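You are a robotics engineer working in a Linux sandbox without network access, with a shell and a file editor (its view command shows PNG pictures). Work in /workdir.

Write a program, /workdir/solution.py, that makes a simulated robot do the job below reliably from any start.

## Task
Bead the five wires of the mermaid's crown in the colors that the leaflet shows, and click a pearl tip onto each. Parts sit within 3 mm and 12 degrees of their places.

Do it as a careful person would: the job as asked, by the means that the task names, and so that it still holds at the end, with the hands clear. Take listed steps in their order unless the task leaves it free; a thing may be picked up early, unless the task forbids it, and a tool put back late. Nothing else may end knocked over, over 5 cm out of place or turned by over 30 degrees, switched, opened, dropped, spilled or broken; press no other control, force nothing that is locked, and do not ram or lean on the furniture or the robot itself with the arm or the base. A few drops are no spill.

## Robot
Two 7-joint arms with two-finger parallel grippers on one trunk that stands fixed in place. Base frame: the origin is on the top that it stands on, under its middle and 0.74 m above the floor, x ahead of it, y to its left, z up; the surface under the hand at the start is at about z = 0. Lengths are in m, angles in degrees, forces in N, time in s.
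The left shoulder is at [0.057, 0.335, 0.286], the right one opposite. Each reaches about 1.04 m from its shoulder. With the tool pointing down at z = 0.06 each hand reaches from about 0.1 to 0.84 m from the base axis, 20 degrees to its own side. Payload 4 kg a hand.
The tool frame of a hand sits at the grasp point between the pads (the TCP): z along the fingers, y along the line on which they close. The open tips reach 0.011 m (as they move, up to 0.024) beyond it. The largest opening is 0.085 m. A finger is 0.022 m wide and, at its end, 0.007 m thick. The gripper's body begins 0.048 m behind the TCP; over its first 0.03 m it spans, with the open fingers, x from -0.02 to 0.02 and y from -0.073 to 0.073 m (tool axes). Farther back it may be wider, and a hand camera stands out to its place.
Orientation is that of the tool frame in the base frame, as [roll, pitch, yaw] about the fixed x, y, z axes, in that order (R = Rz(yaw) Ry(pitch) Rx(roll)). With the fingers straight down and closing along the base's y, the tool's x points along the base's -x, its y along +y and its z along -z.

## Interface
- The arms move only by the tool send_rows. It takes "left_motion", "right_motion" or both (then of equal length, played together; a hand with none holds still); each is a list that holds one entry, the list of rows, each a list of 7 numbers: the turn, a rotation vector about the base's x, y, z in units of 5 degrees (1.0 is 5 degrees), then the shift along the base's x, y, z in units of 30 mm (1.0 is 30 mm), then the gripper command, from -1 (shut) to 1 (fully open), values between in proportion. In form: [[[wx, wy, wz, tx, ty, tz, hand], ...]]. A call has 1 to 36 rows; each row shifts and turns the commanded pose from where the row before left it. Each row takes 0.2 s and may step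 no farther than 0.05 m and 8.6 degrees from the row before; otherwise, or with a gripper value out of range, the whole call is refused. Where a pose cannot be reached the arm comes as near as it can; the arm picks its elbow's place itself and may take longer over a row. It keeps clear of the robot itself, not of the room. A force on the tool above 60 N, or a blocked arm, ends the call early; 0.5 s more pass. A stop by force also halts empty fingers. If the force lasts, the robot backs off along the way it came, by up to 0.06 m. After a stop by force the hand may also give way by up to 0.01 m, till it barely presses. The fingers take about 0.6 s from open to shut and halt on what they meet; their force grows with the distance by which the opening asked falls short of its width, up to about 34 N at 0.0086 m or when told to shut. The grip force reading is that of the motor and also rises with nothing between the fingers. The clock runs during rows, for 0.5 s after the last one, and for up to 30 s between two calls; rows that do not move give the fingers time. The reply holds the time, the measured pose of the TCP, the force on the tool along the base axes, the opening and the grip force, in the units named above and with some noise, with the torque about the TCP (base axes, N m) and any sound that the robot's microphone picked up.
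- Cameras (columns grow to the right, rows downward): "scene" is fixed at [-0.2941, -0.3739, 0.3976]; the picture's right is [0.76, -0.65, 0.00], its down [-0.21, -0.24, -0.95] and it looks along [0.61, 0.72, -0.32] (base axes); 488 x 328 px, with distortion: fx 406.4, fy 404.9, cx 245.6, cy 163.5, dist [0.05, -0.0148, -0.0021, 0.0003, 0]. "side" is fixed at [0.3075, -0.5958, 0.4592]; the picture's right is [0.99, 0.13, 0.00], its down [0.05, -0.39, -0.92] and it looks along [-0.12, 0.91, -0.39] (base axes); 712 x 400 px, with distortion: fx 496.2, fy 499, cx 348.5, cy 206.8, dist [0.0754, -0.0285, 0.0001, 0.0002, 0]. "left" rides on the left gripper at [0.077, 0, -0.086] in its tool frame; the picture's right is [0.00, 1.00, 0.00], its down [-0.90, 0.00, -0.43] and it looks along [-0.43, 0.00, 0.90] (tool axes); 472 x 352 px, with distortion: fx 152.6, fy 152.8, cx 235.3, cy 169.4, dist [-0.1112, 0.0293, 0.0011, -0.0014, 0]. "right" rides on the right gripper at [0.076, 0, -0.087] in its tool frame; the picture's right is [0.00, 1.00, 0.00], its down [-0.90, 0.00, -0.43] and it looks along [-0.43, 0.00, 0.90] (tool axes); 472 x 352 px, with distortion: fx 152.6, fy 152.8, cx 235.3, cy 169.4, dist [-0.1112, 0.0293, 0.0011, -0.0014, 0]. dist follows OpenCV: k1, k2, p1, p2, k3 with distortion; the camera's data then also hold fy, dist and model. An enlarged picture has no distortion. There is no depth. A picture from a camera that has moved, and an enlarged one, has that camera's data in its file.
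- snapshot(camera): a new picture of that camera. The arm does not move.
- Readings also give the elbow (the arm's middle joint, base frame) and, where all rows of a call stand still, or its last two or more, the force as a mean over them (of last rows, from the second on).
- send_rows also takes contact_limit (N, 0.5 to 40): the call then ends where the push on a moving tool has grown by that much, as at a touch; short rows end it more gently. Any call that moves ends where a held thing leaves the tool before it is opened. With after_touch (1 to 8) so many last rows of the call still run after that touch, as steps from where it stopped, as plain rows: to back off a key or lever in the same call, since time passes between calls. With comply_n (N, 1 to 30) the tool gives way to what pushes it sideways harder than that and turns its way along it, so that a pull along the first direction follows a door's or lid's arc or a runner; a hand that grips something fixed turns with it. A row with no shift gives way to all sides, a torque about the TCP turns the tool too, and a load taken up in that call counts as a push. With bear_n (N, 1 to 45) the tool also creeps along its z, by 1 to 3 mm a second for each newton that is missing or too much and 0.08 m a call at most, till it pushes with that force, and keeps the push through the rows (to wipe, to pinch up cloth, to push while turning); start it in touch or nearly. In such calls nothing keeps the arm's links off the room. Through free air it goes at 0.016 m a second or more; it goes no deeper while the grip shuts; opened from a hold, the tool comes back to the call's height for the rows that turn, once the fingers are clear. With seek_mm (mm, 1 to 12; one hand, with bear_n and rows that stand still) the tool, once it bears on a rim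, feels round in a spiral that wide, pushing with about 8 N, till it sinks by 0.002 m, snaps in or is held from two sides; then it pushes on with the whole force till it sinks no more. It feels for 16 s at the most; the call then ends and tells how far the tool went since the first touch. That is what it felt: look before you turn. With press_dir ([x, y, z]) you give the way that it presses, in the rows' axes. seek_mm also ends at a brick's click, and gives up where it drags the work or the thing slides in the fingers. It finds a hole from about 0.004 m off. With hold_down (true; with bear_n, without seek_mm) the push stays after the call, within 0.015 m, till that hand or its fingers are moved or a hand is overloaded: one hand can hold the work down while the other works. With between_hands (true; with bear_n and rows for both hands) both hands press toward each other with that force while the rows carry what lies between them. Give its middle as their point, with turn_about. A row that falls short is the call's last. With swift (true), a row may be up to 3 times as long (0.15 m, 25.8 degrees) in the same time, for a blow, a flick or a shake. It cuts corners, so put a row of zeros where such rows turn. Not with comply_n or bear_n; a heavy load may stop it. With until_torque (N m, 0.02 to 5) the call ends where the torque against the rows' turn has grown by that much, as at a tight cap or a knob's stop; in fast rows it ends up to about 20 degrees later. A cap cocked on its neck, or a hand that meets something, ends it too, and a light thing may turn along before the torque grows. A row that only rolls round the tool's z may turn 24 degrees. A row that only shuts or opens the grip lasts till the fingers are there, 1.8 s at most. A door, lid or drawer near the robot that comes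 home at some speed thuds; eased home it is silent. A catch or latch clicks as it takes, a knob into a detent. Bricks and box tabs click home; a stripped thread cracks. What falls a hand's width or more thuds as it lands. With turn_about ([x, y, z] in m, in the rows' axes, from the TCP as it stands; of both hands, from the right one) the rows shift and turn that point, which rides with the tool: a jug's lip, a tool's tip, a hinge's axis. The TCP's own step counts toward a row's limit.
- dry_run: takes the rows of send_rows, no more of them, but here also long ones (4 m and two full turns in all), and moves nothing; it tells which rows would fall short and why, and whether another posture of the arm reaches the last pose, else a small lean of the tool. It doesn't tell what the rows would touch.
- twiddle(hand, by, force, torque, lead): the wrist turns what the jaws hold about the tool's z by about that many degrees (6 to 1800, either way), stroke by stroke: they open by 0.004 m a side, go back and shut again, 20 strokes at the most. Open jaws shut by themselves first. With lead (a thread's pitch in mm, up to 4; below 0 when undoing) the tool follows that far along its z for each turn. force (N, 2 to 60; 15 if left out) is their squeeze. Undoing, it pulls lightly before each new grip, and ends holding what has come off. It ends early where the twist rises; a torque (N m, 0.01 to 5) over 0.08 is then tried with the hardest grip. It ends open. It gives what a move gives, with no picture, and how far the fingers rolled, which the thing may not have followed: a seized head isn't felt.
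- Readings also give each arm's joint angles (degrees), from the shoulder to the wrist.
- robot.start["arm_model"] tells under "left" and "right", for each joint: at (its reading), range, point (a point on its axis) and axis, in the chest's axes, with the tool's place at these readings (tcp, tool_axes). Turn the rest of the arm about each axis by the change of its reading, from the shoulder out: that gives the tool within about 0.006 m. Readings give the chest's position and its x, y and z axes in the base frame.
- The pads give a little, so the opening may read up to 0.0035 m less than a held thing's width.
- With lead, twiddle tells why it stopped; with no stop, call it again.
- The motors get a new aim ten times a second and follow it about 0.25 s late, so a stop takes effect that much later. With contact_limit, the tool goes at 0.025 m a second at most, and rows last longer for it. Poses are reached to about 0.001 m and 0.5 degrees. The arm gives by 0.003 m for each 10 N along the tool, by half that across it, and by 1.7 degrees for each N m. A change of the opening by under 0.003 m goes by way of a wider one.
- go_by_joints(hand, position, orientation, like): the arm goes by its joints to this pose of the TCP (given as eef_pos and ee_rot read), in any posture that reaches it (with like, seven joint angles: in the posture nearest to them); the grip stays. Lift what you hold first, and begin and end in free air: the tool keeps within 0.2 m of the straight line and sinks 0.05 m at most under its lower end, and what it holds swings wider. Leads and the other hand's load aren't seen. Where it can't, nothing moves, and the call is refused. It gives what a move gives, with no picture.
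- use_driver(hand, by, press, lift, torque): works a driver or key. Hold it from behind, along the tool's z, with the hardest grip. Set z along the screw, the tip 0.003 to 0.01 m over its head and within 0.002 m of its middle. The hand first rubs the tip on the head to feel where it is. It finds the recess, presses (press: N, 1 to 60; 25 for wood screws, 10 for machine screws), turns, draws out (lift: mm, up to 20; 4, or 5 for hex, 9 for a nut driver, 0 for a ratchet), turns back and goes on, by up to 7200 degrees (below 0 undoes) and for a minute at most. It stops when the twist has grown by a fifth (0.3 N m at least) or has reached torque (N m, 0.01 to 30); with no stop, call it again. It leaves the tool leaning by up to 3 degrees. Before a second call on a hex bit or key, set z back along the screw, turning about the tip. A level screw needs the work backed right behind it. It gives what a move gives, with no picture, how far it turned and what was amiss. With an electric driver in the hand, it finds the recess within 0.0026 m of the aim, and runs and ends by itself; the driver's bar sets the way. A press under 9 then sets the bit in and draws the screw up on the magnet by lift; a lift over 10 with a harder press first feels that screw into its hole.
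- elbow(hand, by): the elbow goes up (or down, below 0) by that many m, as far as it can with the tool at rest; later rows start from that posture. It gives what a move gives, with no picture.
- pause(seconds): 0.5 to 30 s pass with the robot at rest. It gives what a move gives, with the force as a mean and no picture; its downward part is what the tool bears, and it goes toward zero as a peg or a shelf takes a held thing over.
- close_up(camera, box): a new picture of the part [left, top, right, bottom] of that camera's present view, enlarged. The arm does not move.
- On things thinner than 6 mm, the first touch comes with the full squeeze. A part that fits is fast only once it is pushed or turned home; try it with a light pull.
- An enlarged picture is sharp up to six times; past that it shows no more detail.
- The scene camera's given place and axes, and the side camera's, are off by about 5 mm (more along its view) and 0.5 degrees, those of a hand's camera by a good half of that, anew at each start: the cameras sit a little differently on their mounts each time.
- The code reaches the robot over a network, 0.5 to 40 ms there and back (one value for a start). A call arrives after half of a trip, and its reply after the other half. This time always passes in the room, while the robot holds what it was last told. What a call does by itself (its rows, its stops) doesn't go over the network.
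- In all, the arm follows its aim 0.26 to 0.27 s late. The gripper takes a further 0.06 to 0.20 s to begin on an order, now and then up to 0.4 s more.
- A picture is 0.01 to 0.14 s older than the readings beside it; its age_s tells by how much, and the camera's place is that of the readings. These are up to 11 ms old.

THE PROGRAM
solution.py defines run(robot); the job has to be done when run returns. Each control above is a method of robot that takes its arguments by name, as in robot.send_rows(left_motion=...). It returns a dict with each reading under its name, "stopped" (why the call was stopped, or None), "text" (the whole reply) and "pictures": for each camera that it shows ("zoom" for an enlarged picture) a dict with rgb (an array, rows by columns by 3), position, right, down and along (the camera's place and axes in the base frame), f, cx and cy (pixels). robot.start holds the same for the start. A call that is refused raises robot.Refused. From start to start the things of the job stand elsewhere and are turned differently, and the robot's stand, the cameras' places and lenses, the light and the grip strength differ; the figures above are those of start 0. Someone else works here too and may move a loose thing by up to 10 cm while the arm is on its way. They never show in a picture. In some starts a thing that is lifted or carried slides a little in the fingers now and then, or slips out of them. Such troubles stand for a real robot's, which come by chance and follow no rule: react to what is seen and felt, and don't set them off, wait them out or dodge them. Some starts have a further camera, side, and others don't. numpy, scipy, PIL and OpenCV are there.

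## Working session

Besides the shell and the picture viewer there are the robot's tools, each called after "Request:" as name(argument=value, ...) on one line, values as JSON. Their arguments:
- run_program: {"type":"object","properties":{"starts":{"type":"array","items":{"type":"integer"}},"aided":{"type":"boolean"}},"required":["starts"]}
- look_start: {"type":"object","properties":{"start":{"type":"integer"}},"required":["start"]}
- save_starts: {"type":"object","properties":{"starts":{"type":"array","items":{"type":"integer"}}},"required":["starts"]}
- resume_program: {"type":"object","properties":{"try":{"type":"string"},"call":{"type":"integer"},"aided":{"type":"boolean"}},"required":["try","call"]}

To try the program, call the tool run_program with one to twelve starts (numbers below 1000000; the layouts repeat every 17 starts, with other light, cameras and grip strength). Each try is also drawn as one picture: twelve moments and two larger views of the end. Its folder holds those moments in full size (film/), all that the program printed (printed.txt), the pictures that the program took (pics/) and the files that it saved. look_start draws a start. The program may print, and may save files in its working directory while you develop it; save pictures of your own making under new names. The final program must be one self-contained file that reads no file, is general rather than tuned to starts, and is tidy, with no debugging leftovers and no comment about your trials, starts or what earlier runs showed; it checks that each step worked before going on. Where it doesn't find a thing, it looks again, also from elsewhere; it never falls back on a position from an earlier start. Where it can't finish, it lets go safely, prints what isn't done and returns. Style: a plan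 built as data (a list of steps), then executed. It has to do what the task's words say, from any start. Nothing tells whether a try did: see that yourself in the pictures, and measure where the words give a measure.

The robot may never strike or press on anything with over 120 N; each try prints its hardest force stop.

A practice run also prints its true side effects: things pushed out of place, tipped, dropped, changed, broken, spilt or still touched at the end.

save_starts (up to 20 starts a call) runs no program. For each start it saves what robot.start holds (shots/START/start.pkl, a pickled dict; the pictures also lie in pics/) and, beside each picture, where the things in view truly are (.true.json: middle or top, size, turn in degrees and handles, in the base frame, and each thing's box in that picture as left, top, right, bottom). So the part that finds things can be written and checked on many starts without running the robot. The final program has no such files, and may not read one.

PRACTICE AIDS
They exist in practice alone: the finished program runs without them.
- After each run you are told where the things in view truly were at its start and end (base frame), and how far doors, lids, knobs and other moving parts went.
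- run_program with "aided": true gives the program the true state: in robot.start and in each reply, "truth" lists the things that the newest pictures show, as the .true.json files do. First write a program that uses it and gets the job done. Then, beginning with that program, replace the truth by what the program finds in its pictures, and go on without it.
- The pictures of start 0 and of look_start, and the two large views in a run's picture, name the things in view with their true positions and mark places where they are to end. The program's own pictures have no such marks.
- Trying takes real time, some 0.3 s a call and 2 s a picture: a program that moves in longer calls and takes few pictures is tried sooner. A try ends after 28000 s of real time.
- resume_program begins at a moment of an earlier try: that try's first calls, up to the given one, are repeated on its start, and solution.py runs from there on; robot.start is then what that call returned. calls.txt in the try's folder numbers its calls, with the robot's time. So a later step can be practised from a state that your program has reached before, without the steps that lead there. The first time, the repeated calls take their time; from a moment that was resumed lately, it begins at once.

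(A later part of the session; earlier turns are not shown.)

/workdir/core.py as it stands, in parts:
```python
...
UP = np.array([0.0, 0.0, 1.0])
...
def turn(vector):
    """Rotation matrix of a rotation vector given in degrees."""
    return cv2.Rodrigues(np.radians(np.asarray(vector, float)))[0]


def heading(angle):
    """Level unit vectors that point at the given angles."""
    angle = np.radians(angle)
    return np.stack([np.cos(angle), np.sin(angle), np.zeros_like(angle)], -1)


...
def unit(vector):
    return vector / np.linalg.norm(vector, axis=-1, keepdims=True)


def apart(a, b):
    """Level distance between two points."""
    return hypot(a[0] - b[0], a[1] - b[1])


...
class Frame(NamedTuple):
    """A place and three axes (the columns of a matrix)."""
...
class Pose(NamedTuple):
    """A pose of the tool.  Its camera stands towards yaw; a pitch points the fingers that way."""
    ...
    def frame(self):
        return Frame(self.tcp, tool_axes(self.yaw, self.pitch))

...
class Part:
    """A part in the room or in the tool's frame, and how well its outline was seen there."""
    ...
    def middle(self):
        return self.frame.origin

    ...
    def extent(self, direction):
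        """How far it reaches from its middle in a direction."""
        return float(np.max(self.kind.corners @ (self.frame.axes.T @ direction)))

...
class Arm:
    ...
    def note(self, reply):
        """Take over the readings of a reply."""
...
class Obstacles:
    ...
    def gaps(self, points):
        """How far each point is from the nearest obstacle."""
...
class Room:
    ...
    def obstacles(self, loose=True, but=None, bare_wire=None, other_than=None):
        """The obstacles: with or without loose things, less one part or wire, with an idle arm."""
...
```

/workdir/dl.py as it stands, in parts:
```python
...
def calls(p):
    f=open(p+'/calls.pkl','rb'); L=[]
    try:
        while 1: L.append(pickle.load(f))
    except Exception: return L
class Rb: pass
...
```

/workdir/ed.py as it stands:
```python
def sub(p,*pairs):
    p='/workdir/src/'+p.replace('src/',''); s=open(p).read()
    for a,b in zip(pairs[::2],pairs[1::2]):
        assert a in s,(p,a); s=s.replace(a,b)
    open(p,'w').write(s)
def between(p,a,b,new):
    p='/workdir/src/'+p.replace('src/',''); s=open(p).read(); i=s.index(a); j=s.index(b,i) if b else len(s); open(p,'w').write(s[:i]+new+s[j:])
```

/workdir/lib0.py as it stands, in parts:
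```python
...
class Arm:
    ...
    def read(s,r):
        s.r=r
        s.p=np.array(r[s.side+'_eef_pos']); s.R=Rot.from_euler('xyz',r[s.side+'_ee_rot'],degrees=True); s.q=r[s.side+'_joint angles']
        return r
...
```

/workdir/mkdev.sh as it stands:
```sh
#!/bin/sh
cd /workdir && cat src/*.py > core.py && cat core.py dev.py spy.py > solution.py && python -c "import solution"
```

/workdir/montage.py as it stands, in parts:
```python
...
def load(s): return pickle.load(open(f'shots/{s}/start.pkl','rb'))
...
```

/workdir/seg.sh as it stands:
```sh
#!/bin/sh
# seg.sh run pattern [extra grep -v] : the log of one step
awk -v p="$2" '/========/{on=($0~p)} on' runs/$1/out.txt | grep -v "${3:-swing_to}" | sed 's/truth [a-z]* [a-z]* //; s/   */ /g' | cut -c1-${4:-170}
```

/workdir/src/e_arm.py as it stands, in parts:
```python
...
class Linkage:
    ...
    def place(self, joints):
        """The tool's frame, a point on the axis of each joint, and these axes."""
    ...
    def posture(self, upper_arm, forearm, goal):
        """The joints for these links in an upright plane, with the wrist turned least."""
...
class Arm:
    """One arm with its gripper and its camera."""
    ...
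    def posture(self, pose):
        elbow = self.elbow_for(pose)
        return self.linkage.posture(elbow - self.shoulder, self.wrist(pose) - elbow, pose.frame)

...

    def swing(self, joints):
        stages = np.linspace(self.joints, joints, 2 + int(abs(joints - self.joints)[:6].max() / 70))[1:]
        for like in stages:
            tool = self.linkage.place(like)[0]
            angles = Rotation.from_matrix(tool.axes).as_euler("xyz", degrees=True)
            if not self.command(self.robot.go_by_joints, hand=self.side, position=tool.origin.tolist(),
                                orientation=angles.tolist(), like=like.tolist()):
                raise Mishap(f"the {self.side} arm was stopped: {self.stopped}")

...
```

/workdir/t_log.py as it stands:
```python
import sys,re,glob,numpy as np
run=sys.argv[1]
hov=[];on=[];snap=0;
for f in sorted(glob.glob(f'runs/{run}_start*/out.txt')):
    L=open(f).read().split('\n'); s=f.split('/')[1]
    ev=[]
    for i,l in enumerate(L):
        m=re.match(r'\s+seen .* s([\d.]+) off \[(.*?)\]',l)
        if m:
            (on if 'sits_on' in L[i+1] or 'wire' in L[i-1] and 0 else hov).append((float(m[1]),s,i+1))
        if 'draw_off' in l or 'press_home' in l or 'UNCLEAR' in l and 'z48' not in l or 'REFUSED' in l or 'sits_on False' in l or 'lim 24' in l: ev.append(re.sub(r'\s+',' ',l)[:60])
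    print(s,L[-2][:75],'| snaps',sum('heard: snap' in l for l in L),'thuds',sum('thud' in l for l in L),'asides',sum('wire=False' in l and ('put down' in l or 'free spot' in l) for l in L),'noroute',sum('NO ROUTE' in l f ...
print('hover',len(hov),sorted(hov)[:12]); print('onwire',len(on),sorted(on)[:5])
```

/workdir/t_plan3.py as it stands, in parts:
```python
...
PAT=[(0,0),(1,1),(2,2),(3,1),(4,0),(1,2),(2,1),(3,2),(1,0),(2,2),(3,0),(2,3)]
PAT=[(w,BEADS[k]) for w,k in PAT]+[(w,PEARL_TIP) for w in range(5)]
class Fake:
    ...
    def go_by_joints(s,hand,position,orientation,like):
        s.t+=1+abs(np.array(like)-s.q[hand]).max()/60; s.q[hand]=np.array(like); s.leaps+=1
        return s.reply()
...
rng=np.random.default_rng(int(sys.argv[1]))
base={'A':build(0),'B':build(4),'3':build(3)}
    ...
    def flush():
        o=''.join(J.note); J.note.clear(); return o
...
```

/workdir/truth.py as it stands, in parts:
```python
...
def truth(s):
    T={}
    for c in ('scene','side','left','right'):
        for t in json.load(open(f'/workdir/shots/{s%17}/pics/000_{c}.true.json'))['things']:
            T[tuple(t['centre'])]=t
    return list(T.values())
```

```bash
cd /workdir && python t_log.py 020 | cut -c1-420; ./seg.sh 020_start111 'pink' 'swing_to\|seen\|DRY' 170 | awk '/NO ROUTE/{n++; if(n%60!=1) next} {print}' | head -40; grep DRY runs/020_start111/out.txt | head -2 | cut -c1-300
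```

```text
020_start102 END calls 509 sim 782.0 wall 1240.3141 cpu 100.3779 MB 146 | snaps 5 thuds 0 asides 1 noroute 0 crown ['0.83', '0.87'] []
020_start103 END calls 504 sim 766.5 wall 1210.3278 cpu 92.3391 MB 146 | snaps 5 thuds 0 asides 1 noroute 3 crown ['0.84', '0.81'] []
020_start107 END calls 471 sim 673.6 wall 1091.3422 cpu 71.369 MB 155 | snaps 5 thuds 0 asides 0 noroute 0 crown ['0.81', '0.82'] []
020_start109 END calls 611 sim 995.8 wall 1553.2939 cpu 209.0157 MB 151 | snaps 5 thuds 0 asides 4 noroute 5 crown ['0.74', '0.83'] []
020_start111 END calls 715 sim 1064.8 wall 1631.9623 cpu 187.4029 MB 146 | snaps 5 thuds 0 asides 1 noroute 185 crown ['0.86', '0.83'] ['[368] REFUSED go_by_joints it found no way there; nothing mo', '[369] REFUSED go_by_joints it found no way there; nothing mo', '[370] REFUSED go_by_joints it found no way there; nothing mo', '[371] REFUSED go_by_joints it found no way there; nothing mo', '[372] REFUSED go_by_joints 
020_start112 END calls 516 sim 763.6 wall 1192.712 cpu 79.6483 MB 146 | snaps 5 thuds 0 asides 1 noroute 1 crown ['0.85', '0.87'] []
020_start115 END calls 501 sim 733.5 wall 1180.1892 cpu 82.3836 MB 151 | snaps 5 thuds 0 asides 0 noroute 0 crown ['0.76', '0.84'] []
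020_start116 END calls 478 sim 729.4 wall 1196.0517 cpu 122.3705 MB 155 | snaps 5 thuds 0 asides 0 noroute 2 crown ['0.84', '0.78'] []
020_start117 END calls 492 sim 740.6 wall 1167.1906 cpu 79.9274 MB 146 | snaps 5 thuds 0 asides 0 noroute 0 crown ['0.81', '0.84'] []
020_start118 END calls 533 sim 823.5 wall 1330.3873 cpu 113.8274 MB 146 | snaps 5 thuds 0 asides 2 noroute 1 crown ['0.85', '0.83'] []
020_start126 END calls 550 sim 914.5 wall 1410.7632 cpu 175.7293 MB 155 | snaps 5 thuds 0 asides 2 noroute 4 crown ['0.87', '0.82'] []
020_start133 END calls 529 sim 784.0 wall 1218.9739 cpu 108.9247 MB 155 | snaps 5 thuds 0 asides 1 noroute 3 crown ['0.79', '0.79'] ['[428 644s] press_home ', '[441 661s] sits_on False']
hover 220 [(0.03, '020_start111', 48), (0.03, '020_start118', 103), (0.29, '020_start133', 338), (0.41, '020_start133', 335), (0.53, '020_start115', 75), (0.55, '020_start118', 178), (0.56, '020_start111', 120), (0.57, '020_start109', 219), (0.58, '020_start109', 313), (0.58, '020_start111', 177), (0.59, '020_start111', 901), (0.59, '020_start112', 69)]
onwire 145 [(0.32, '020_start133', 341), (0.53, '020_start103', 76), (0.53, '020_start115', 66), (0.55, '020_start118', 76), (0.56, '020_start111', 89)]
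[350 529s] mount ======== pink bead wire 2
[352 532s] travel l (0.405 -0.014 0.092 y-45 p-0) elbow 23 q[41, 38, -5, 95, 4, 46, -3]
[355 535s] travel l (0.420 -0.052 0.092 y-90 p-30) elbow 27 q[52, 60, -7, 56, 22, 90, 26]
[356 535s] measure_part 2 views pink bead at [419.1 -29. 6.9] ax [-0.95 0.31 -0.09] s0.72 tilt 85 moved [-2. 0.5 -1.1] err [ 0.1 0. -0.1]
[362 577s] travel l (0.405 -0.024 0.053 y-18 p60) elbow 11 q[70, 56, -1, 135, -49, -68, -9]
[362 577s] take_first the pink bead: cost 3.28 (0.405 -0.024 0.022 y342 p60) w24 wire=False
[364 580s] feel_towards lim 4 touch False off [ 0.2 0.1 -0.1] F[1.2, 1.0, -0.4] 
[365 582s] set_width 0.0 -> 14.2
[367 583s] measure_held pink bead at [-7.5 0.4 15.5] ax [-0.55 0. -0.84] s0.46 change [-1.6 0.4 -4.6] err [-0.7 -0.7 -0.3]
[368] REFUSED go_by_joints it found no way there; nothing moved
[369 588s] travel NO ROUTE (0.283 0.213 0.129 y300 p-33) from l (0.405 -0.024 0.329 y-18 p60) elbow 3 q[73, 8, 2, 125, -90, -43, 56]
[369] REFUSED go_by_joints it found no way there; nothing moved
[370] REFUSED go_by_joints it found no way there; nothing moved
[371] REFUSED go_by_joints it found no way there; nothing moved
[372] REFUSED go_by_joints it found no way there; nothing moved
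[373] REFUSED go_by_joints it found no way there; nothing moved
[374] REFUSED go_by_joints it found no way there; nothing moved
[375] REFUSED go_by_joints it found no way there; nothing moved
[376] REFUSED go_by_joints it found no way there; nothing moved
[377] REFUSED go_by_joints it found no way there; nothing moved
[378] REFUSED go_by_joints it found no way there; nothing moved
[379] REFUSED go_by_joints it found no way there; nothing moved
[380] REFUSED go_by_joints it found no way there; nothing moved
[381] REFUSED go_by_joints it found no way there; nothing moved
[382] REFUSED go_by_joints it found no way there; nothing moved
[383] REFUSED go_by_joints it found no way there; nothing moved
[384] REFUSED go_by_joints it found no way there; nothing moved
[385] REFUSED go_by_joints it found no way there; nothing moved
[386] REFUSED go_by_joints it found no way there; nothing moved
[387] REFUSED go_by_joints it found no way there; nothing moved
[388] REFUSED go_by_joints it found no way there; nothing moved
[389] REFUSED go_by_joints it found no way there; nothing moved
[390] REFUSED go_by_joints it found no way there; nothing moved
[391] REFUSED go_by_joints it found no way there; nothing moved
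[392] REFUSED go_by_joints it found no way there; nothing moved
[393] REFUSED go_by_joints it found no way there; nothing moved
[394] REFUSED go_by_joints it found no way there; nothing moved
[395] REFUSED go_by_joints it found no way there; nothing moved
[396] REFUSED go_by_joints it found no way there; nothing moved
[397] REFUSED go_by_joints it found no way there; nothing moved
```

View /workdir/runs/020_start115/film.png

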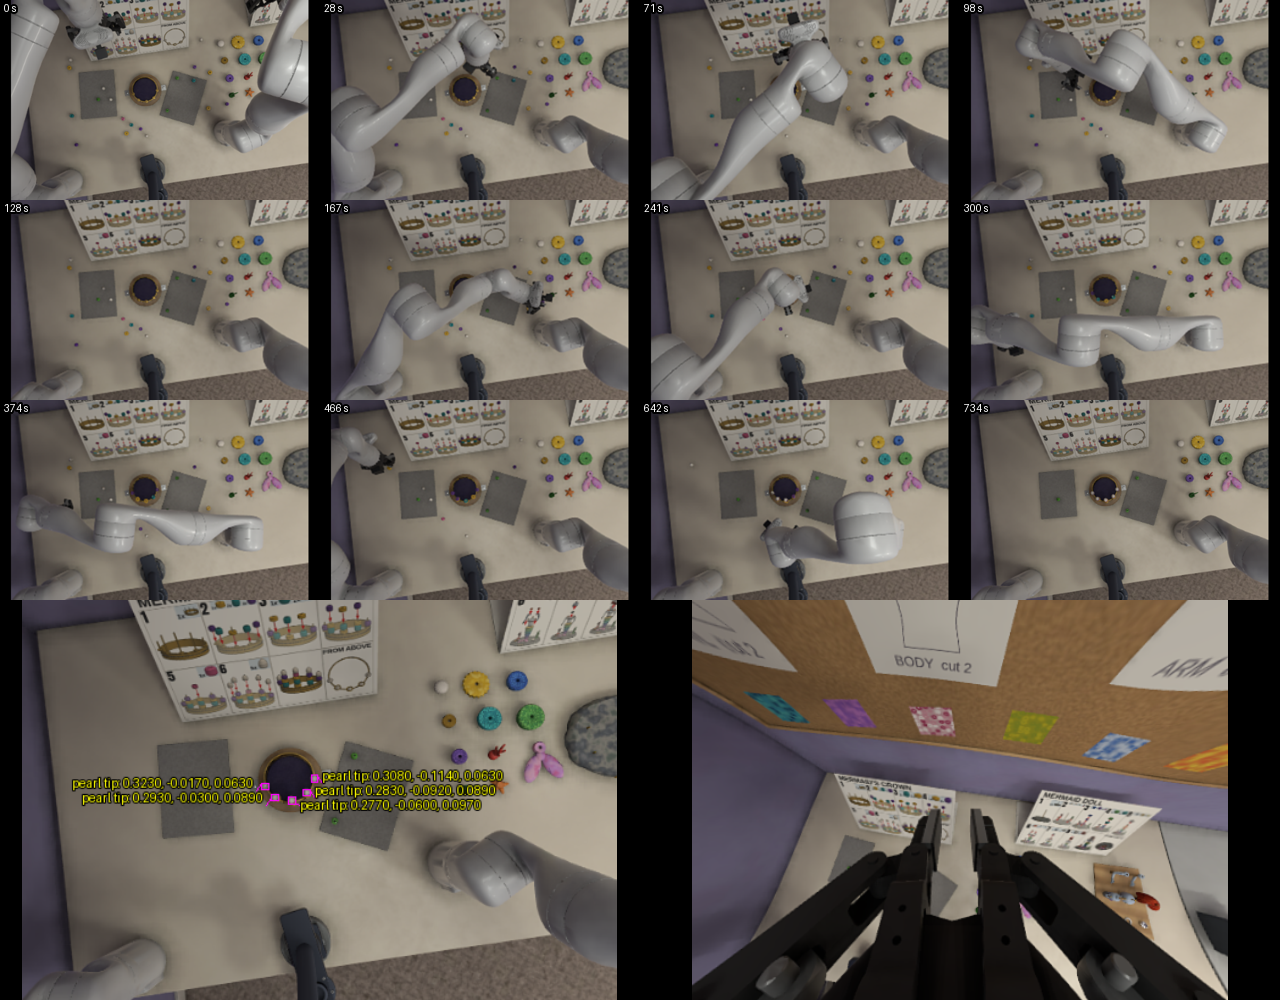

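```bash
cd /workdir && ./seg.sh 020_start111 'pink' 'seen\|DRY\|REFUSED' 190 | awk '/NO ROUTE/{n++; if(n%45!=1) next} {print}' | sed -n 10,34p; grep -h -B3 -A3 REFUSED runs/019_start59/out.txt | cut -c1-190; cat > t_ref.py <<'E'
from dl import *
C=calls('runs/020_start111')
for i in range(366,378):
    n,k,r=C[i]; print(i,n,{a:np.round(b,2).tolist() for a,b in k.items() if a in('position','like')},r.get('left_joint angles'),r.get('time_s'))
E
python t_ref.py
```

```text
[367 583s] measure_held pink bead at [-7.5 0.4 15.5] ax [-0.55 0. -0.84] s0.46 change [-1.6 0.4 -4.6] err [-0.7 -0.7 -0.3]
[369 588s] !! swing_to Refused('it found no way there; nothing moved')
[369 588s] travel NO ROUTE (0.283 0.213 0.129 y300 p-33) from l (0.405 -0.024 0.329 y-18 p60) elbow 3 q[73, 8, 2, 125, -90, -43, 56]
[370 589s] !! swing_to Refused('it found no way there; nothing moved')
[371 590s] !! swing_to Refused('it found no way there; nothing moved')
[372 591s] !! swing_to Refused('it found no way there; nothing moved')
[373 592s] !! swing_to Refused('it found no way there; nothing moved')
[374 593s] !! swing_to Refused('it found no way there; nothing moved')
[375 594s] !! swing_to Refused('it found no way there; nothing moved')
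[376 595s] !! swing_to Refused('it found no way there; nothing moved')
[377 596s] !! swing_to Refused('it found no way there; nothing moved')
[378 597s] !! swing_to Refused('it found no way there; nothing moved')
[379 598s] !! swing_to Refused('it found no way there; nothing moved')
[380 599s] !! swing_to Refused('it found no way there; nothing moved')
[381 600s] !! swing_to Refused('it found no way there; nothing moved')
[382 601s] !! swing_to Refused('it found no way there; nothing moved')
[383 602s] !! swing_to Refused('it found no way there; nothing moved')
[384 603s] !! swing_to Refused('it found no way there; nothing moved')
[385 604s] !! swing_to Refused('it found no way there; nothing moved')
[386 605s] !! swing_to Refused('it found no way there; nothing moved')
[387 606s] !! swing_to Refused('it found no way there; nothing moved')
[388 607s] !! swing_to Refused('it found no way there; nothing moved')
[389 608s] !! swing_to Refused('it found no way there; nothing moved')
[390 609s] !! swing_to Refused('it found no way there; nothing moved')
[391 610s] !! swing_to Refused('it found no way there; nothing moved')
[521 814s]    set_width 0.0 -> 13.7
[523 815s]    measure_held pearl tip at [ 0.1  0.  21.4] ax [ 0.94 -0.01 -0.35] s0.64 change [-0.2  0.  -0.5] truth pearl tip err [  3.6 -65.4  27.9]
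[523 815s]    travel NO ROUTE (0.249 0.124 0.051 y120 p62) from r (0.199 0.107 0.057 y119 p-20) elbow 34 q[75, 48, -8, 86, 20, 63, 24]
[525] REFUSED go_by_joints it found no way there; nothing moved
[526 827s] !! swing_to Refused('it found no way there; nothing moved')
[526 827s]    travel NO ROUTE (0.169 0.124 0.051 y120 p62) from r (0.199 0.110 0.150 y119 p-20) elbow 41 q[73, 40, -12, 81, 20, 75, 26]
[530 840s]    swing_to r (0.180 0.241 0.149 y90 p62) elbow 18 q[65, 40, -3, 130, 23, -53, -1] want [67, 40, 0, 130, 24, -53, -4]
366 send_rows {} [71.0, 57.2, -0.8, 135.1, -49.4, -68.4, -9.9] 583.3
367 close_up {} None None
368 send_rows {} [73.5, 8.1, 2.1, 125.9, -90.3, -43.9, 56.1] 587.5
369 go_by_joints {'position': [0.4, -0.02, 0.33], 'like': [73.5, 8.1, 2.1, 125.9, -90.3, -43.9, 56.1]} [73.4, 8.1, 2.1, 125.9, -90.3, -43.9, 56.1] 588.4
370 go_by_joints {'position': [0.4, -0.02, 0.33], 'like': [73.4, 8.1, 2.1, 125.9, -90.3, -43.9, 56.1]} [73.4, 8.1, 2.1, 125.9, -90.3, -43.9, 56.1] 589.4
371 go_by_joints {'position': [0.4, -0.02, 0.33], 'like': [73.4, 8.1, 2.1, 125.9, -90.3, -43.9, 56.1]} [73.4, 8.1, 2.1, 125.9, -90.3, -43.9, 56.1] 590.3
372 go_by_joints {'position': [0.4, -0.02, 0.33], 'like': [73.4, 8.1, 2.1, 125.9, -90.3, -43.9, 56.1]} [73.4, 8.1, 2.1, 125.9, -90.3, -43.9, 56.1] 591.3
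373 go_by_joints {'position': [0.4, -0.02, 0.33], 'like': [73.4, 8.1, 2.1, 125.9, -90.3, -43.9, 56.1]} [73.4, 8.1, 2.1, 125.9, -90.3, -43.9, 56.1] 592.3
374 go_by_joints {'position': [0.4, -0.02, 0.33], 'like': [73.4, 8.1, 2.1, 125.9, -90.3, -43.9, 56.1]} [73.4, 8.1, 2.1, 125.9, -90.3, -43.9, 56.1] 593.3
375 go_by_joints {'position': [0.4, -0.02, 0.33], 'like': [73.4, 8.1, 2.1, 125.9, -90.3, -43.9, 56.1]} [73.4, 8.1, 2.1, 125.9, -90.3, -43.9, 56.1] 594.3
376 go_by_joints {'position': [0.4, -0.02, 0.33], 'like': [73.4, 8.1, 2.1, 125.9, -90.3, -43.9, 56.1]} [73.4, 8.1, 2.1, 125.9, -90.3, -43.9, 56.1] 595.3
377 go_by_joints {'position': [0.4, -0.02, 0.33], 'like': [73.4, 8.1, 2.1, 125.9, -90.3, -43.9, 56.1]} [73.4, 8.1, 2.1, 125.9, -90.3, -43.9, 56.1] 596.3
```

```bash
cd /workdir && ./seg.sh 020_start111 'pink' 'seen\|DRY\|REFUSED\|!! swing' 190 | awk '/NO ROUTE/{n++; if(n%45!=1) next} {print}' | sed -n 10,30p; python - <<'E'
from dl import *
C=calls('runs/020_start111'); rb=Rb(); rb.start=C[0][2]; A=Arm(rb,'left')
print(A.linkage.limits.tolist())
q0=np.array([73.4, 8.1, 2.1, 125.9, -90.3, -43.9, 56.1])
for top in (Pose(0.283,0.213,0.15,300,-33),Pose(0.283,0.213,0.23,300,-33)):
    q1=A.posture(top); print(q1.round())
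    for q in np.linspace(q0,q1,2+int(abs(q1-q0)[:6].max()/70)): t=A.linkage.place(q)[0]; print('  ',q.round(),t.origin.round(3),t.axes[:,2].round(2))
E
```

```text
[367 583s] measure_held pink bead at [-7.5 0.4 15.5] ax [-0.55 0. -0.84] s0.46 change [-1.6 0.4 -4.6] err [-0.7 -0.7 -0.3]
[369 588s] travel NO ROUTE (0.283 0.213 0.129 y300 p-33) from l (0.405 -0.024 0.329 y-18 p60) elbow 3 q[73, 8, 2, 125, -90, -43, 56]
[414 632s] travel NO ROUTE (0.420 0.169 0.056 y270 p-14) from l (0.405 -0.024 0.330 y-18 p60) elbow 3 q[73, 8, 2, 125, -90, -43, 56]
[448 665s] !! take_first Mishap('there is no clear way to put down the pink bead')
[448 665s] recover 
[448 665s] put_aside 
[459 676s] travel NO ROUTE (0.340 0.049 0.056 y270 p-14) from l (0.405 -0.024 0.330 y-18 p60) elbow 3 q[73, 8, 2, 125, -90, -43, 56]
[504 721s] travel NO ROUTE (0.371 0.014 0.056 y210 p-14) from l (0.405 -0.024 0.330 y-18 p60) elbow 3 q[73, 8, 2, 125, -90, -43, 56]
[548 774s] swing_to l (0.340 -0.011 0.150 y-90 p58) elbow 18 q[13, 36, -2, 136, 78, -54, -8] want [15, 36, 0, 135, 79, -56, -9]
[550 776s] travel l (0.340 -0.011 0.052 y270 p58) elbow 11 q[14, 55, -1, 134, 69, -60, 10]
[550 776s] take_first a free spot: cost 7.31 (0.340 -0.011 0.022 y270 p58) w24 wire=False
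[552 779s] feel_towards lim 3 touch False off [ 0.1 -0.2 -0.1] F[-0.2, 0.7, -0.9] 
[553 781s] feel_towards lim 3 touch True off [ 0.6 -0.4 7.1] F[-0.6, 1.4, 0.7] 
[555 784s] set_width 24.0 -> 24.4
[560 798s] swing_to l (0.321 -0.021 0.350 y-0 p0) elbow 9 q[52, 17, -1, 78, 0, 84, -53] want [53, 17, 0, 78, 0, 84, -53]
[562 800s] travel l (0.320 -0.021 0.350 y-0 p-0) elbow 10 q[52, 17, -1, 77, 0, 85, -53]
[564 800s] survey ['gr', 'gr', 'gr', 'pe', 'pe', 'pe', 'pe', 'pe', 'pi']
[566 804s] travel l (0.394 -0.027 0.350 y0 p-0) elbow 7 q[46, 24, 0, 67, 0, 88, -46]
[568 804s] survey ['gr', 'gr', 'gr', 'pe', 'pe', 'pe', 'pe', 'pe', 'pe', 'pi']
[568 804s] mount ======== pink bead wire 2
[570 809s] travel l (0.317 -0.021 0.092 y-0 p0) elbow 5 q[53, 32, -1, 106, 1, 40, -54]
[[-175.0, 175.0], [-126.0, 126.0], [-175.0, 175.0], [2.0, 145.0], [-175.0, 175.0], [-117.0, 117.0], [-175.0, 175.0]]
[ 40.  29.   0. 112.  11.  71.  13.]
   [ 73.   8.   2. 126. -90. -44.  56.] [ 0.405 -0.024  0.33 ] [ 0.82 -0.27 -0.5 ]
   [ 57.  19.   1. 119. -40.  14.  35.] [ 0.307 -0.119  0.194] [ 0.18 -0.52 -0.84]
   [ 40.  29.   0. 112.  11.  71.  13.] [0.283 0.213 0.15 ] [-0.27  0.47 -0.84]
[ 40.  21.   0. 106.  11.  85.  16.]
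   [ 73.   8.   2. 126. -90. -44.  56.] [ 0.405 -0.024  0.33 ] [ 0.82 -0.27 -0.5 ]
   [ 57.  15.   1. 116. -40.  20.  36.] [ 0.29  -0.135  0.238] [ 0.12 -0.57 -0.81]
   [ 40.  21.   0. 106.  11.  85.  16.] [0.283 0.213 0.23 ] [-0.27  0.47 -0.84]
```

```bash
cd /workdir && cat > t_ref.py <<'E'
from dl import *
import glob
def stats(A,q0,q1):
    P=np.array([A.linkage.place(q)[0].origin for q in np.linspace(q0,q1,30)]); d=unit(P[-1]-P[0]+1e-9)
    t=np.clip((P-P[0])@d,0,np.linalg.norm(P[-1]-P[0])); dev=np.linalg.norm(P-P[0]-t[:,None]*d,axis=1).max()
    return round(dev,3),round(min(P[0,2],P[-1,2])-P[:,2].min(),3),P[0].round(2),P[-1].round(2),q0.round(),q1.round()
C=calls('runs/020_start111'); rb=Rb(); rb.start=C[0][2]; A=Arm(rb,'left'); R=Arm(rb,'right'); del C
for a,q0,tops in ((A,[73.4, 8.1, 2.1, 125.9, -90.3, -43.9, 56.1],[Pose(0.283,0.213,z,300,-33) for z in(.15,.23)]+[Pose(.42,.169,.15,270,-14),Pose(.34,.049,.15,270,-14),Pose(.371,.014,.15,210,-14)]),(R,[73, 40, -12, 81, 20, 75, 26],[Pose(.169,.124,z,120,62) for z in (.15,.23)])):
  q0=np.array(q0,float)
  for top in tops:
    q1=a.posture(top); S=np.linspace(q0,q1,2+int(abs(q1-q0)[:6].max()/70)); print('refused',*stats(a,S[0],S[1]))
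ok=[]
for p in sorted(glob.glob('runs/020_start1*')):
    C=calls(p); q={s:np.array(C[0][2][s+'_joint angles']) for s in('left','right')}
    for n,k,r in C[1:]:
        if n=='go_by_joints': ok.append(stats(A if k['hand']=='left' else R,q[k['hand']],np.array(k['like']))+(np.abs(np.array(r[k['hand']+'_joint angles'])-k['like']).max().round(),))
        if 'left_joint angles' in r and n!='dry_run': q={s:np.array(r[s+'_joint angles']) for s in q}
    del C
print(len(ok))
for o in sorted(ok,key=lambda o:-o[0])[:3]+sorted(ok,key=lambda o:-o[1])[:4]: print('ok',*o)
print('flip',[(o[4][5],o[5][5]) for o in ok if o[4][5]*o[5][5]<0])
E
python t_ref.py | cut -c1-330
```

```text
refused 0.064 0.0 [ 0.4  -0.02  0.33] [ 0.31 -0.12  0.19] [ 73.   8.   2. 126. -90. -44.  56.] [ 57.  19.   1. 119. -40.  14.  35.]
refused 0.066 0.0 [ 0.4  -0.02  0.33] [ 0.29 -0.13  0.24] [ 73.   8.   2. 126. -90. -44.  56.] [ 57.  15.   1. 116. -40.  20.  36.]
refused 0.05 0.0 [ 0.4  -0.02  0.33] [ 0.39 -0.13  0.24] [ 73.   8.   2. 126. -90. -44.  56.] [ 53.  18.   1. 115. -38.   7.  52.]
refused 0.052 0.0 [ 0.4  -0.02  0.33] [ 0.31 -0.19  0.24] [ 73.   8.   2. 126. -90. -44.  56.] [ 63.  19.   1. 113. -40.   9.  44.]
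refused 0.049 0.0 [ 0.4  -0.02  0.33] [ 0.31 -0.19  0.26] [ 73.   8.   2. 126. -90. -44.  56.] [ 64.  18.   1. 115. -36.   2.  69.]
refused 0.011 0.0 [0.21 0.12 0.16] [0.36 0.19 0.08] [ 73.  40. -12.  81.  20.  75.  26.] [ 57.  40.  -6. 105.  52.   7.   7.]
refused 0.033 0.017 [0.21 0.12 0.16] [0.07 0.05 0.17] [ 73.  40. -12.  81.  20.  75.  26.] [ 57.  34.  -6. 104. -34.  68.  89.]
410
ok 0.169 0.0 [0.29 0.25 0.15] [ 0.42 -0.33  0.66] [ 69.  53.   4.  51.  -5.  78. -21.] [  0. -15.   0.  69.  -0.  82.   0.] 0.0
ok 0.168 0.0 [0.29 0.26 0.15] [ 0.42 -0.33  0.66] [ 69.  51.   1.  55.  -1.  74. -22.] [  0. -15.   0.  69.  -0.  82.   0.] 0.0
ok 0.168 0.0 [0.29 0.25 0.15] [ 0.42 -0.33  0.66] [69. 47.  3. 64. -3. 64.  9.] [  0. -15.   0.  69.  -0.  82.   0.] 0.0
ok 0.037 0.037 [0.45 0.2  0.15] [ 0.3  -0.1   0.15] [  58.   51.   14.   93.   37.   80. -145.] [ 54.  54.   0.  58. -12.  97. -22.] 1.0
ok 0.043 0.035 [0.45 0.2  0.15] [ 0.31 -0.04  0.15] [  54.   50.    8.   94.   40.   82. -148.] [ 45.  46.   0.  75. -15.  87. -26.] 1.0
ok 0.054 0.025 [ 0.43 -0.29  0.2 ] [ 0.22 -0.32  0.15] [ 67.  41.   1.  78.  34.  31. -73.] [ 63.  63.   0.  37. -29.  87. -75.] 2.0
ok 0.05 0.023 [ 0.4  -0.31  0.2 ] [ 0.16 -0.34  0.15] [ 68.  41.  -0.  79.  32.  29. -73.] [ 68.  62.  -0.  40. -30.  83. -78.] 1.0
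flip [(np.float64(37.0), np.float64(-12.0)), (np.float64(-48.0), np.float64(4.0)), (np.float64(-2.0), np.float64(47.0)), (np.float64(-2.0), np.float64(47.0)), (np.float64(52.0), np.float64(-2.0)), (np.float64(-47.0), np.float64(7.0)), (np.float64(13.0), np.float64(-25.0)), (np.float64(-25.0), np.float64(31.0)), (np.float64(3.0),
```

```bash
cd /workdir && grep -n '' runs/020_start111/calls.txt | sed -n 366,371p | cut -c1-120; cat > exp.py <<'E'

def run(robot):
    a=Arm(robot,'left') if 'pictures' in robot.start and 'left' in robot.start['pictures'] and 'arm_model' in robot.start else None
    import pickle
    if a is None:
        class R: pass
        st=dict(pickle.load(open('/workdir/runs/020_start111/calls.pkl','rb'))[2]); r=R(); r.start=st; a=Arm(r,'left'); a.robot=robot; a.note(robot.start)
    q0=a.joints.copy(); print(q0)
    def go(q,like=True):
        t=a.linkage.place(np.array(q,float))[0]
        try:
            k=dict(like=[float(x) for x in q]) if like else {}
            a.note(robot.go_by_joints(hand='left',position=t.origin.tolist(),orientation=Rotation.from_matrix(t.axes).as_euler('xyz',degrees=True).tolist(),**k)); return True
        except robot.Refused as e: return False
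    q1=a.posture(Pose(0.283,0.213,0.15,300,-33))
    def test(n,q,like=True):
        ok=go(q,like); j=a.joints.round(); back=go(q0) if ok else None
        print(n,np.round(q),ok,j if ok else '',back,flush=True)
    for s in (1,.5,.25,.35,.42,.6,.75): test(s,q0+s*(q1-q0))
    test('nolike',q0+.5*(q1-q0),False)
    for m in ([0,0,0,0,1,1,1],[1,1,1,1,0,0,0],[0,0,0,0,0,1,0],[0,0,0,0,1,0,0]): test(m,q0+np.array(m)*(q1-q0))
E
cat core.py exp.py > solution.py
```

```text
366:366 583.3 s send_rows
367:367 583.5 s close_up
368:368 587.5 s send_rows
369:369 588.4 s go_by_joints
370:370 589.4 s go_by_joints
371:371 590.3 s go_by_joints
```

Request:
resume_program(try="020_start111", call=368)

```text
start 111: the program ran to its end; ended at 624 s after 17 calls; force stops 0; side effects: cr beadd is still touched; picture: runs/021_start111/film.png
truly, at the start (base frame, m): purple bead middle [0.373, -0.05, 0.012], turned 178.0 degrees; teal bead middle [0.163, 0.23, 0.008], turned -161.0 degrees; yellow bead middle [0.222, 0.275, 0.005], turned 28.0 degrees; purple bead middle [0.138, -0.073, 0.007], turned -29.0 degrees; yellow bead middle [0.221, 0.49, 0.005], turned 95.0 degrees; teal bead middle [0.152, 0.173, 0.008], turned 42.0 degrees; yellow bead middle [0.272, -0.048, 0.008], turned -61.0 degrees; pink bead middle [0.419, -0.029, 0.007], turned -102.0 degrees; teal bead middle [0.262, 0.126, 0.008], turned -176.0 degrees; yellow bead middle [0.204, 0.016, 0.008], turned 11.0 degrees; purple bead middle [0.55, 0.494, 0.007], turned 90.0 degrees; purple bead middle [0.378, 0.303, 0.007], turned -63.0 degrees; pearl tip middle [0.269, 0.554, 0.009], turned 172.0 degrees; pearl tip middle [0.146, 0.496, 0.009], turned 147.0 degrees; pearl tip middle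 [0.113, 0.402, 0.009], turned 145.0 degrees; pearl tip middle [0.112, 0.113, 0.009], turned -128.0 degrees
truly, at the end (base frame, m): purple bead middle [0.305, 0.17, 0.047], turned -123.0 degrees; teal bead middle [0.276, 0.227, 0.058], turned -132.0 degrees; yellow bead middle [0.292, 0.256, 0.061], turned 56.0 degrees; purple bead middle [0.323, 0.268, 0.047], turned -107.0 degrees; yellow bead middle [0.28, 0.194, 0.061], turned 5.0 degrees; teal bead middle [0.292, 0.255, 0.048], turned 41.0 degrees; yellow bead middle [0.276, 0.226, 0.071], turned -82.0 degrees; pink bead middle [0.417, -0.029, 0.315], turned -100.0 degrees; teal bead middle [0.28, 0.194, 0.048], turned 169.0 degrees; yellow bead middle [0.276, 0.226, 0.045], turned 71.0 degrees; purple bead middle [0.281, 0.194, 0.073], turned 15.0 degrees; purple bead middle [0.292, 0.255, 0.073], turned -47.0 degrees; pearl tip middle [0.269, 0.554, 0.009], turned 172.0 degrees; pearl tip middle [0.146, 0.496, 0.009], turned 147.0 degrees; pearl tip middle [0.113, 0.402, 0.009], turned 145.0 degrees; pearl tip middle [0.112, 0.113, 0.009], turned -128.0 degrees
[ 73.9   8.    2.5 126.2 -89.9 -43.9  55.4]
1 [ 40.  29.   0. 112.  11.  71.  13.] False  None
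0.5 [ 57.  19.   1. 119. -39.  14.  34.] False  None
0.25 [ 66.  13.   2. 123. -65. -15.  45.] True [ 65.  13.   1. 122. -65. -15.  45.] True
0.35 [ 62.  15.   2. 121. -55.  -4.  41.] True [ 64.  15.   3. 121. -52.  -3.  38.] True
0.42 [ 60.  17.   1. 120. -47.   4.  38.] False  None
0.6 [ 54.  21.   1. 117. -29.  25.  30.] False  None
0.75 [ 49.  24.   1. 115. -14.  42.  24.] False  None
nolike [ 57.  19.   1. 119. -39.  14.  34.] True [ 89.  22.  43. 120. -70.  26.  62.] True
[0, 0, 0, 0, 1, 1, 1] [ 74.   8.   2. 126.  11.  71.  13.] False  None
[1, 1, 1, 1, 0, 0, 0] [ 40.  29.   0. 112. -90. -44.  55.] True [ 40.  29.   0. 112. -90. -44.  55.] True
[0, 0, 0, 0, 0, 1, 0] [ 74.   8.   2. 126. -90.  71.  55.] False  None
[0, 0, 0, 0, 1, 0, 0] [ 74.   8.   2. 126.  11. -44.  55.] True [ 70.   8.  -2. 126.  11. -44.  56.] True
```

```bash
cd /workdir && python - <<'E'
s=open('exp.py').read(); s=s[:s.index('    for s in (1,')]
s+='''    def chain(ss):
        out=[]
        for s in ss: out.append((s,go(q0+s*(q1-q0))))
        print(out,a.joints.round(),flush=True)
    chain([.25,.5,.42,.6,.75,1])
    chain([.75,.6,.5,.42,.35,.25,0])
    chain([.35,.75,1,.5,0])
    chain([.25,0,.42,.42,.42])
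'''
open('exp.py','w').write(s)
E
cat core.py exp.py > solution.py
```

```text
(no output)
```

Request:
resume_program(try="020_start111", call=368)

```text
start 111: the program ran to its end; ended at 624 s after 23 calls; force stops 0; side effects: cr beadd is still touched; picture: runs/022_start111/film.png
truly, at the start (base frame, m): purple bead middle [0.373, -0.05, 0.012], turned 178.0 degrees; teal bead middle [0.163, 0.23, 0.008], turned -161.0 degrees; yellow bead middle [0.222, 0.275, 0.005], turned 28.0 degrees; purple bead middle [0.138, -0.073, 0.007], turned -29.0 degrees; yellow bead middle [0.221, 0.49, 0.005], turned 95.0 degrees; teal bead middle [0.152, 0.173, 0.008], turned 42.0 degrees; yellow bead middle [0.272, -0.048, 0.008], turned -61.0 degrees; pink bead middle [0.419, -0.029, 0.007], turned -102.0 degrees; teal bead middle [0.262, 0.126, 0.008], turned -176.0 degrees; yellow bead middle [0.204, 0.016, 0.008], turned 11.0 degrees; purple bead middle [0.55, 0.494, 0.007], turned 90.0 degrees; purple bead middle [0.378, 0.303, 0.007], turned -63.0 degrees; pearl tip middle [0.269, 0.554, 0.009], turned 172.0 degrees; pearl tip middle [0.146, 0.496, 0.009], turned 147.0 degrees; pearl tip middle [0.113, 0.402, 0.009], turned 145.0 degrees; pearl tip middle [0.112, 0.113, 0.009], turned -128.0 degrees
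truly, at the end (base frame, m): purple bead middle [0.305, 0.17, 0.047], turned -123.0 degrees; teal bead middle [0.276, 0.227, 0.058], turned -132.0 degrees; yellow bead middle [0.292, 0.256, 0.061], turned 56.0 degrees; purple bead middle [0.323, 0.268, 0.047], turned -107.0 degrees; yellow bead middle [0.28, 0.194, 0.061], turned 5.0 degrees; teal bead middle [0.292, 0.255, 0.048], turned 41.0 degrees; yellow bead middle [0.276, 0.226, 0.071], turned -82.0 degrees; pink bead middle [0.417, -0.028, 0.314], turned -103.0 degrees; teal bead middle [0.28, 0.194, 0.048], turned 169.0 degrees; yellow bead middle [0.276, 0.226, 0.045], turned 71.0 degrees; purple bead middle [0.281, 0.194, 0.073], turned 15.0 degrees; purple bead middle [0.292, 0.255, 0.073], turned -47.0 degrees; pearl tip middle [0.269, 0.554, 0.009], turned 172.0 degrees; pearl tip middle [0.146, 0.496, 0.009], turned 147.0 degrees; pearl tip middle [0.113, 0.402, 0.009], turned 145.0 degrees; pearl tip middle [0.112, 0.113, 0.009], turned -128.0 degrees
[ 73.9   8.    2.5 126.2 -89.9 -43.9  55.4]
[(0.25, True), (0.5, True), (0.42, True), (0.6, True), (0.75, True), (1, True)] [ 40.  29.  -0. 112.  11.  71.  13.]
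[(0.75, True), (0.6, True), (0.5, True), (0.42, True), (0.35, True), (0.25, True), (0, True)] [ 74.   8.   3. 126. -90. -44.  55.]
[(0.35, True), (0.75, True), (1, True), (0.5, True), (0, False)] [ 56.  19.  -0. 119. -38.  13.  32.]
[(0.25, True), (0, True), (0.42, False), (0.42, False), (0.42, False)] [ 72.   8.   0. 126. -90. -44.  55.]
```

```bash
cd /workdir && python - <<'E'
from ed import *
sub('e_arm.py','abs(joints - self.joints)[:6].max() / 70','abs(joints - self.joints)[:6].max() / 35','''    def swing(self, joints):
''','''    def swing(self, joints):
        """Take the joints to these angles in short stages."""
''')
E
./mkdev.sh; sed -n 40,100p t_plan3.py; cat truth.py; wc -l t_drop.py
```

```text
    if not ok: job.note.append(f'NO{a.side[0]}{np.round(p,2)}')
    elif a.robot.leaps>n: job.note.append('^')
    return ok
_tr=Job.travel; Job.travel=tr
for s in map(int,sys.argv[2:]) if len(sys.argv)>2 else range(17):
    b=base['3' if s==3 else 'B' if s in(4,5,7,13,14) else 'A']
    rb=Fake(pickle.load(open(f'shots/{s}/start.pkl','rb'))); J=Job(rb); J.note=[]; room=J.room; P=J.planner
    def flush():
        o=''.join(J.note); J.note.clear(); return o
    t0=time.time(); J.raise_arms(); J.travel(J.left,LOOKOUTS[0]); out=['init'+flush()]
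    room.leaflet,room.wall=b.leaflet,b.wall
    def cal(arm):
        middle=np.array([*b.crown.origin[:2],.05]); bp=np.array([0,0,17*MM]); sight=unit(bp-arm.mount.origin); n=0
        for twist,pitch,far in CROWN_VIEWS:
            pose=Pose.placing(bp+far*sight,middle,bearing(middle-arm.shoulder)+twist,pitch)
            n+=bool(arm.strain(pose)<np.inf and J.travel(arm,pose))
        arm.calibrated=True; room.crown=b.crown; out.append(f'cal{n}'+flush())
    cal(J.left); c=room.crown.origin; J.travel(J.left,Pose(c[0]+.05,c[1]-.03,.38,0,25))
    for tile in TILES:
        if tile[1]<0 and not J.right.calibrated: cal(J.right)
        J.take_first(P.overlooks(c+tile),'x')
    out.append('survey'+flush()); room.coloured,room.bare=b.coloured,b.bare
    room.parts=[p for p in b.parts if p.kind.name[:2]=='gr']+[Part(K[t['name']],Frame(np.array(t['centre']),turn(t['tilt']*heading(rng.uniform(0,360))) if t['tilt']>8 else np.eye(3))) for t in truth(s) if t['name'] in K]
    for w,k in PAT:
        c=[p for p in room.parts if p.kind is k]
        if not c: room.stacks[w].append(k); continue
        part=J.seek(k); o=f'{k.name[:2]}'
        try:
          for it in range(4):
            g=next(P.grasps(part,w),None)
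            if not g: o+=f'!NOGRASP{part.middle[:2]}'; room.parts.remove(part); break
            a=g.arm; V=[]
            for n in range(2):
                m=J.take_first(P.vantages(a,part.middle,V,room.obstacles(but=part)),'vant')
                v=Rb(); v.camera=m.pose.frame.carry(a.mount); V.append(v)
            g=J.take_first(P.grasps(part,w),'grasp'); a=g.arm; a.move(g.pose)
            room.parts.remove(part); a.held=g.held; a.width=thickness(g.held); a.move(g.hover)
            m=J.take_first(P.outlets(a,g.held,w,a.pose,room.obstacles(),P.resting_places(w,a.pose)),'outlet')
            a.move(m.pose); a.held=None; a.width=m.width; a.move(m.hover)
            if not a.linkage.allows(a.joints): o+='!LIM'
            o+=flush()+f'{a.side[0].upper()}{g.pose.pitch:.0f}'+('' if m.onto_wire else f'>{m.pose.pitch:.0f}T{g.held.carried_by(m.pose.frame).tilt:.0f}>')+(f'({g.cost:.1f})' if g.cost>3 else '')
            if m.onto_wire: break
            q=g.held.carried_by(m.pose.frame); part=Part(k,Frame(q.middle*[1,1,0]+UP*k.height/2,np.eye(3)) if q.tilt<30 else q.frame,2.0); room.parts.append(part)
        except Mishap as e:
            o+=flush()+'!!'+str(e); a.held=None
            if part in room.parts: room.parts.remove(part)
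        room.stacks[w].append(k); out.append(o)
    J.withdraw(); out.append('end'+flush())
    print(s,f'{time.time()-t0:.0f}s sim{rb.t:.0f}',' '.join(out),flush=True)
import json,numpy as np
def truth(s):
    T={}
    for c in ('scene','side','left','right'):
        for t in json.load(open(f'/workdir/shots/{s%17}/pics/000_{c}.true.json'))['things']:
            T[tuple(t['centre'])]=t
    return list(T.values())
20 t_drop.py
```

```bash
cd /workdir && python - <<'E'
s=open('t_plan3.py').read()
a=s.index("for s in map(int,sys.argv[2:])"); 
s=s[:a]+'''GR={'B':(4,5,7,13,14),'3':(3,),'A':(0,1,2,6,8,9,10,11,12,15,16)}
ALL=[t for s in range(17) for t in truth(s) if t['name'] in K]
def mixed(key,room):
    pool=np.array([t['centre'] for s in GR[key] for t in truth(s) if t['name'] in K]); fixed=room.obstacles(loose=False)
    full=room.obstacles(); out=[]
    lim=np.percentile(fixed.gaps(pool*[1,1,0]+[0,0,.008]),0)
    for w,k in PAT:
        while 1:
            p=pool[rng.integers(len(pool))]*[1,1,0]+np.append(rng.uniform(-.035,.035,2),0)
            if fixed.gaps(p+[0,0,.008])>=lim and full.gaps(p+[0,0,.008])>.01 and all(apart(p,o.middle)>.03 for o in out+room.parts): break
        lying=rng.random()<0.07
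        part=Part(k,Frame(p,turn(90*heading(rng.uniform(0,360))) if lying else np.eye(3)))
        part.frame=Frame(p+UP*part.extent(-UP),part.frame.axes); out.append(part)
    return out
'''+s[a:]
s=s.replace("b=base['3' if s==3 else 'B' if s in(4,5,7,13,14) else 'A']","key='3' if s==3 else 'B' if s in(4,5,7,13,14) else 'A'; b=base[key]")
i=s.index("    room.parts=[p for p in b.parts"); j=s.index("\n",i)
s=s[:i]+"    room.parts=[p for p in b.parts if p.kind.name[:2]=='gr']; room.parts+=mixed(key,room)"+s[j:]
s=s.replace("o+=flush()+'!!'+str(e); a.held=None","o+=flush()+'!!'+str(e)+str(part.middle.round(3))+f'T{part.tilt:.0f}'; a.held=None").replace("f'!NOGRASP{part.middle[:2]}'","f'!NOGRASP{part.middle.round(3)}T{part.tilt:.0f}'")
s=s.replace("job.note.append(f'NO{a.side[0]}{np.round(p,2)}')","job.note.append('n')")
s=s.replace("        except Mishap as e:","          else: o+=f'!LOOP{part.middle.round(3)}'; room.parts.remove(part)\n        except Mishap as e:")
open('t_plan4.py','w').write(s)
E
python - <<'E'
from truth import *
d=[];ly=0;n=0
for s in range(17):
    T=[t for t in truth(s) if 'bead' in t['name'] or 'pearl' in t['name']]; P=np.array([t['centre'][:2] for t in T]); D=np.linalg.norm(P[:,None]-P,axis=2)+np.eye(len(P)); d.append(D.min().round(3)); ly+=sum(t['tilt']>30 for t in T); n+=len(T)
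print(d,ly,n)
E
nohup python t_plan4.py 5 0 4 1 5 3 7 2 13 6 14 8 4 9 5 3 10 7 11 13 12 14 15 16 0 4 1 5 3 > /tmp/p4.txt 2>&1 &
```

```text
[np.float64(0.033), np.float64(0.042), np.float64(0.04), np.float64(0.037), np.float64(0.041), np.float64(0.038), np.float64(0.042), np.float64(0.045), np.float64(0.042), np.float64(0.051), np.float64(0.044), np.float64(0.039), np.float64(0.032), np.float64(0.035), np.float64(0.041), np.float64(0.047), np.float64(0.045)] 9 272
```

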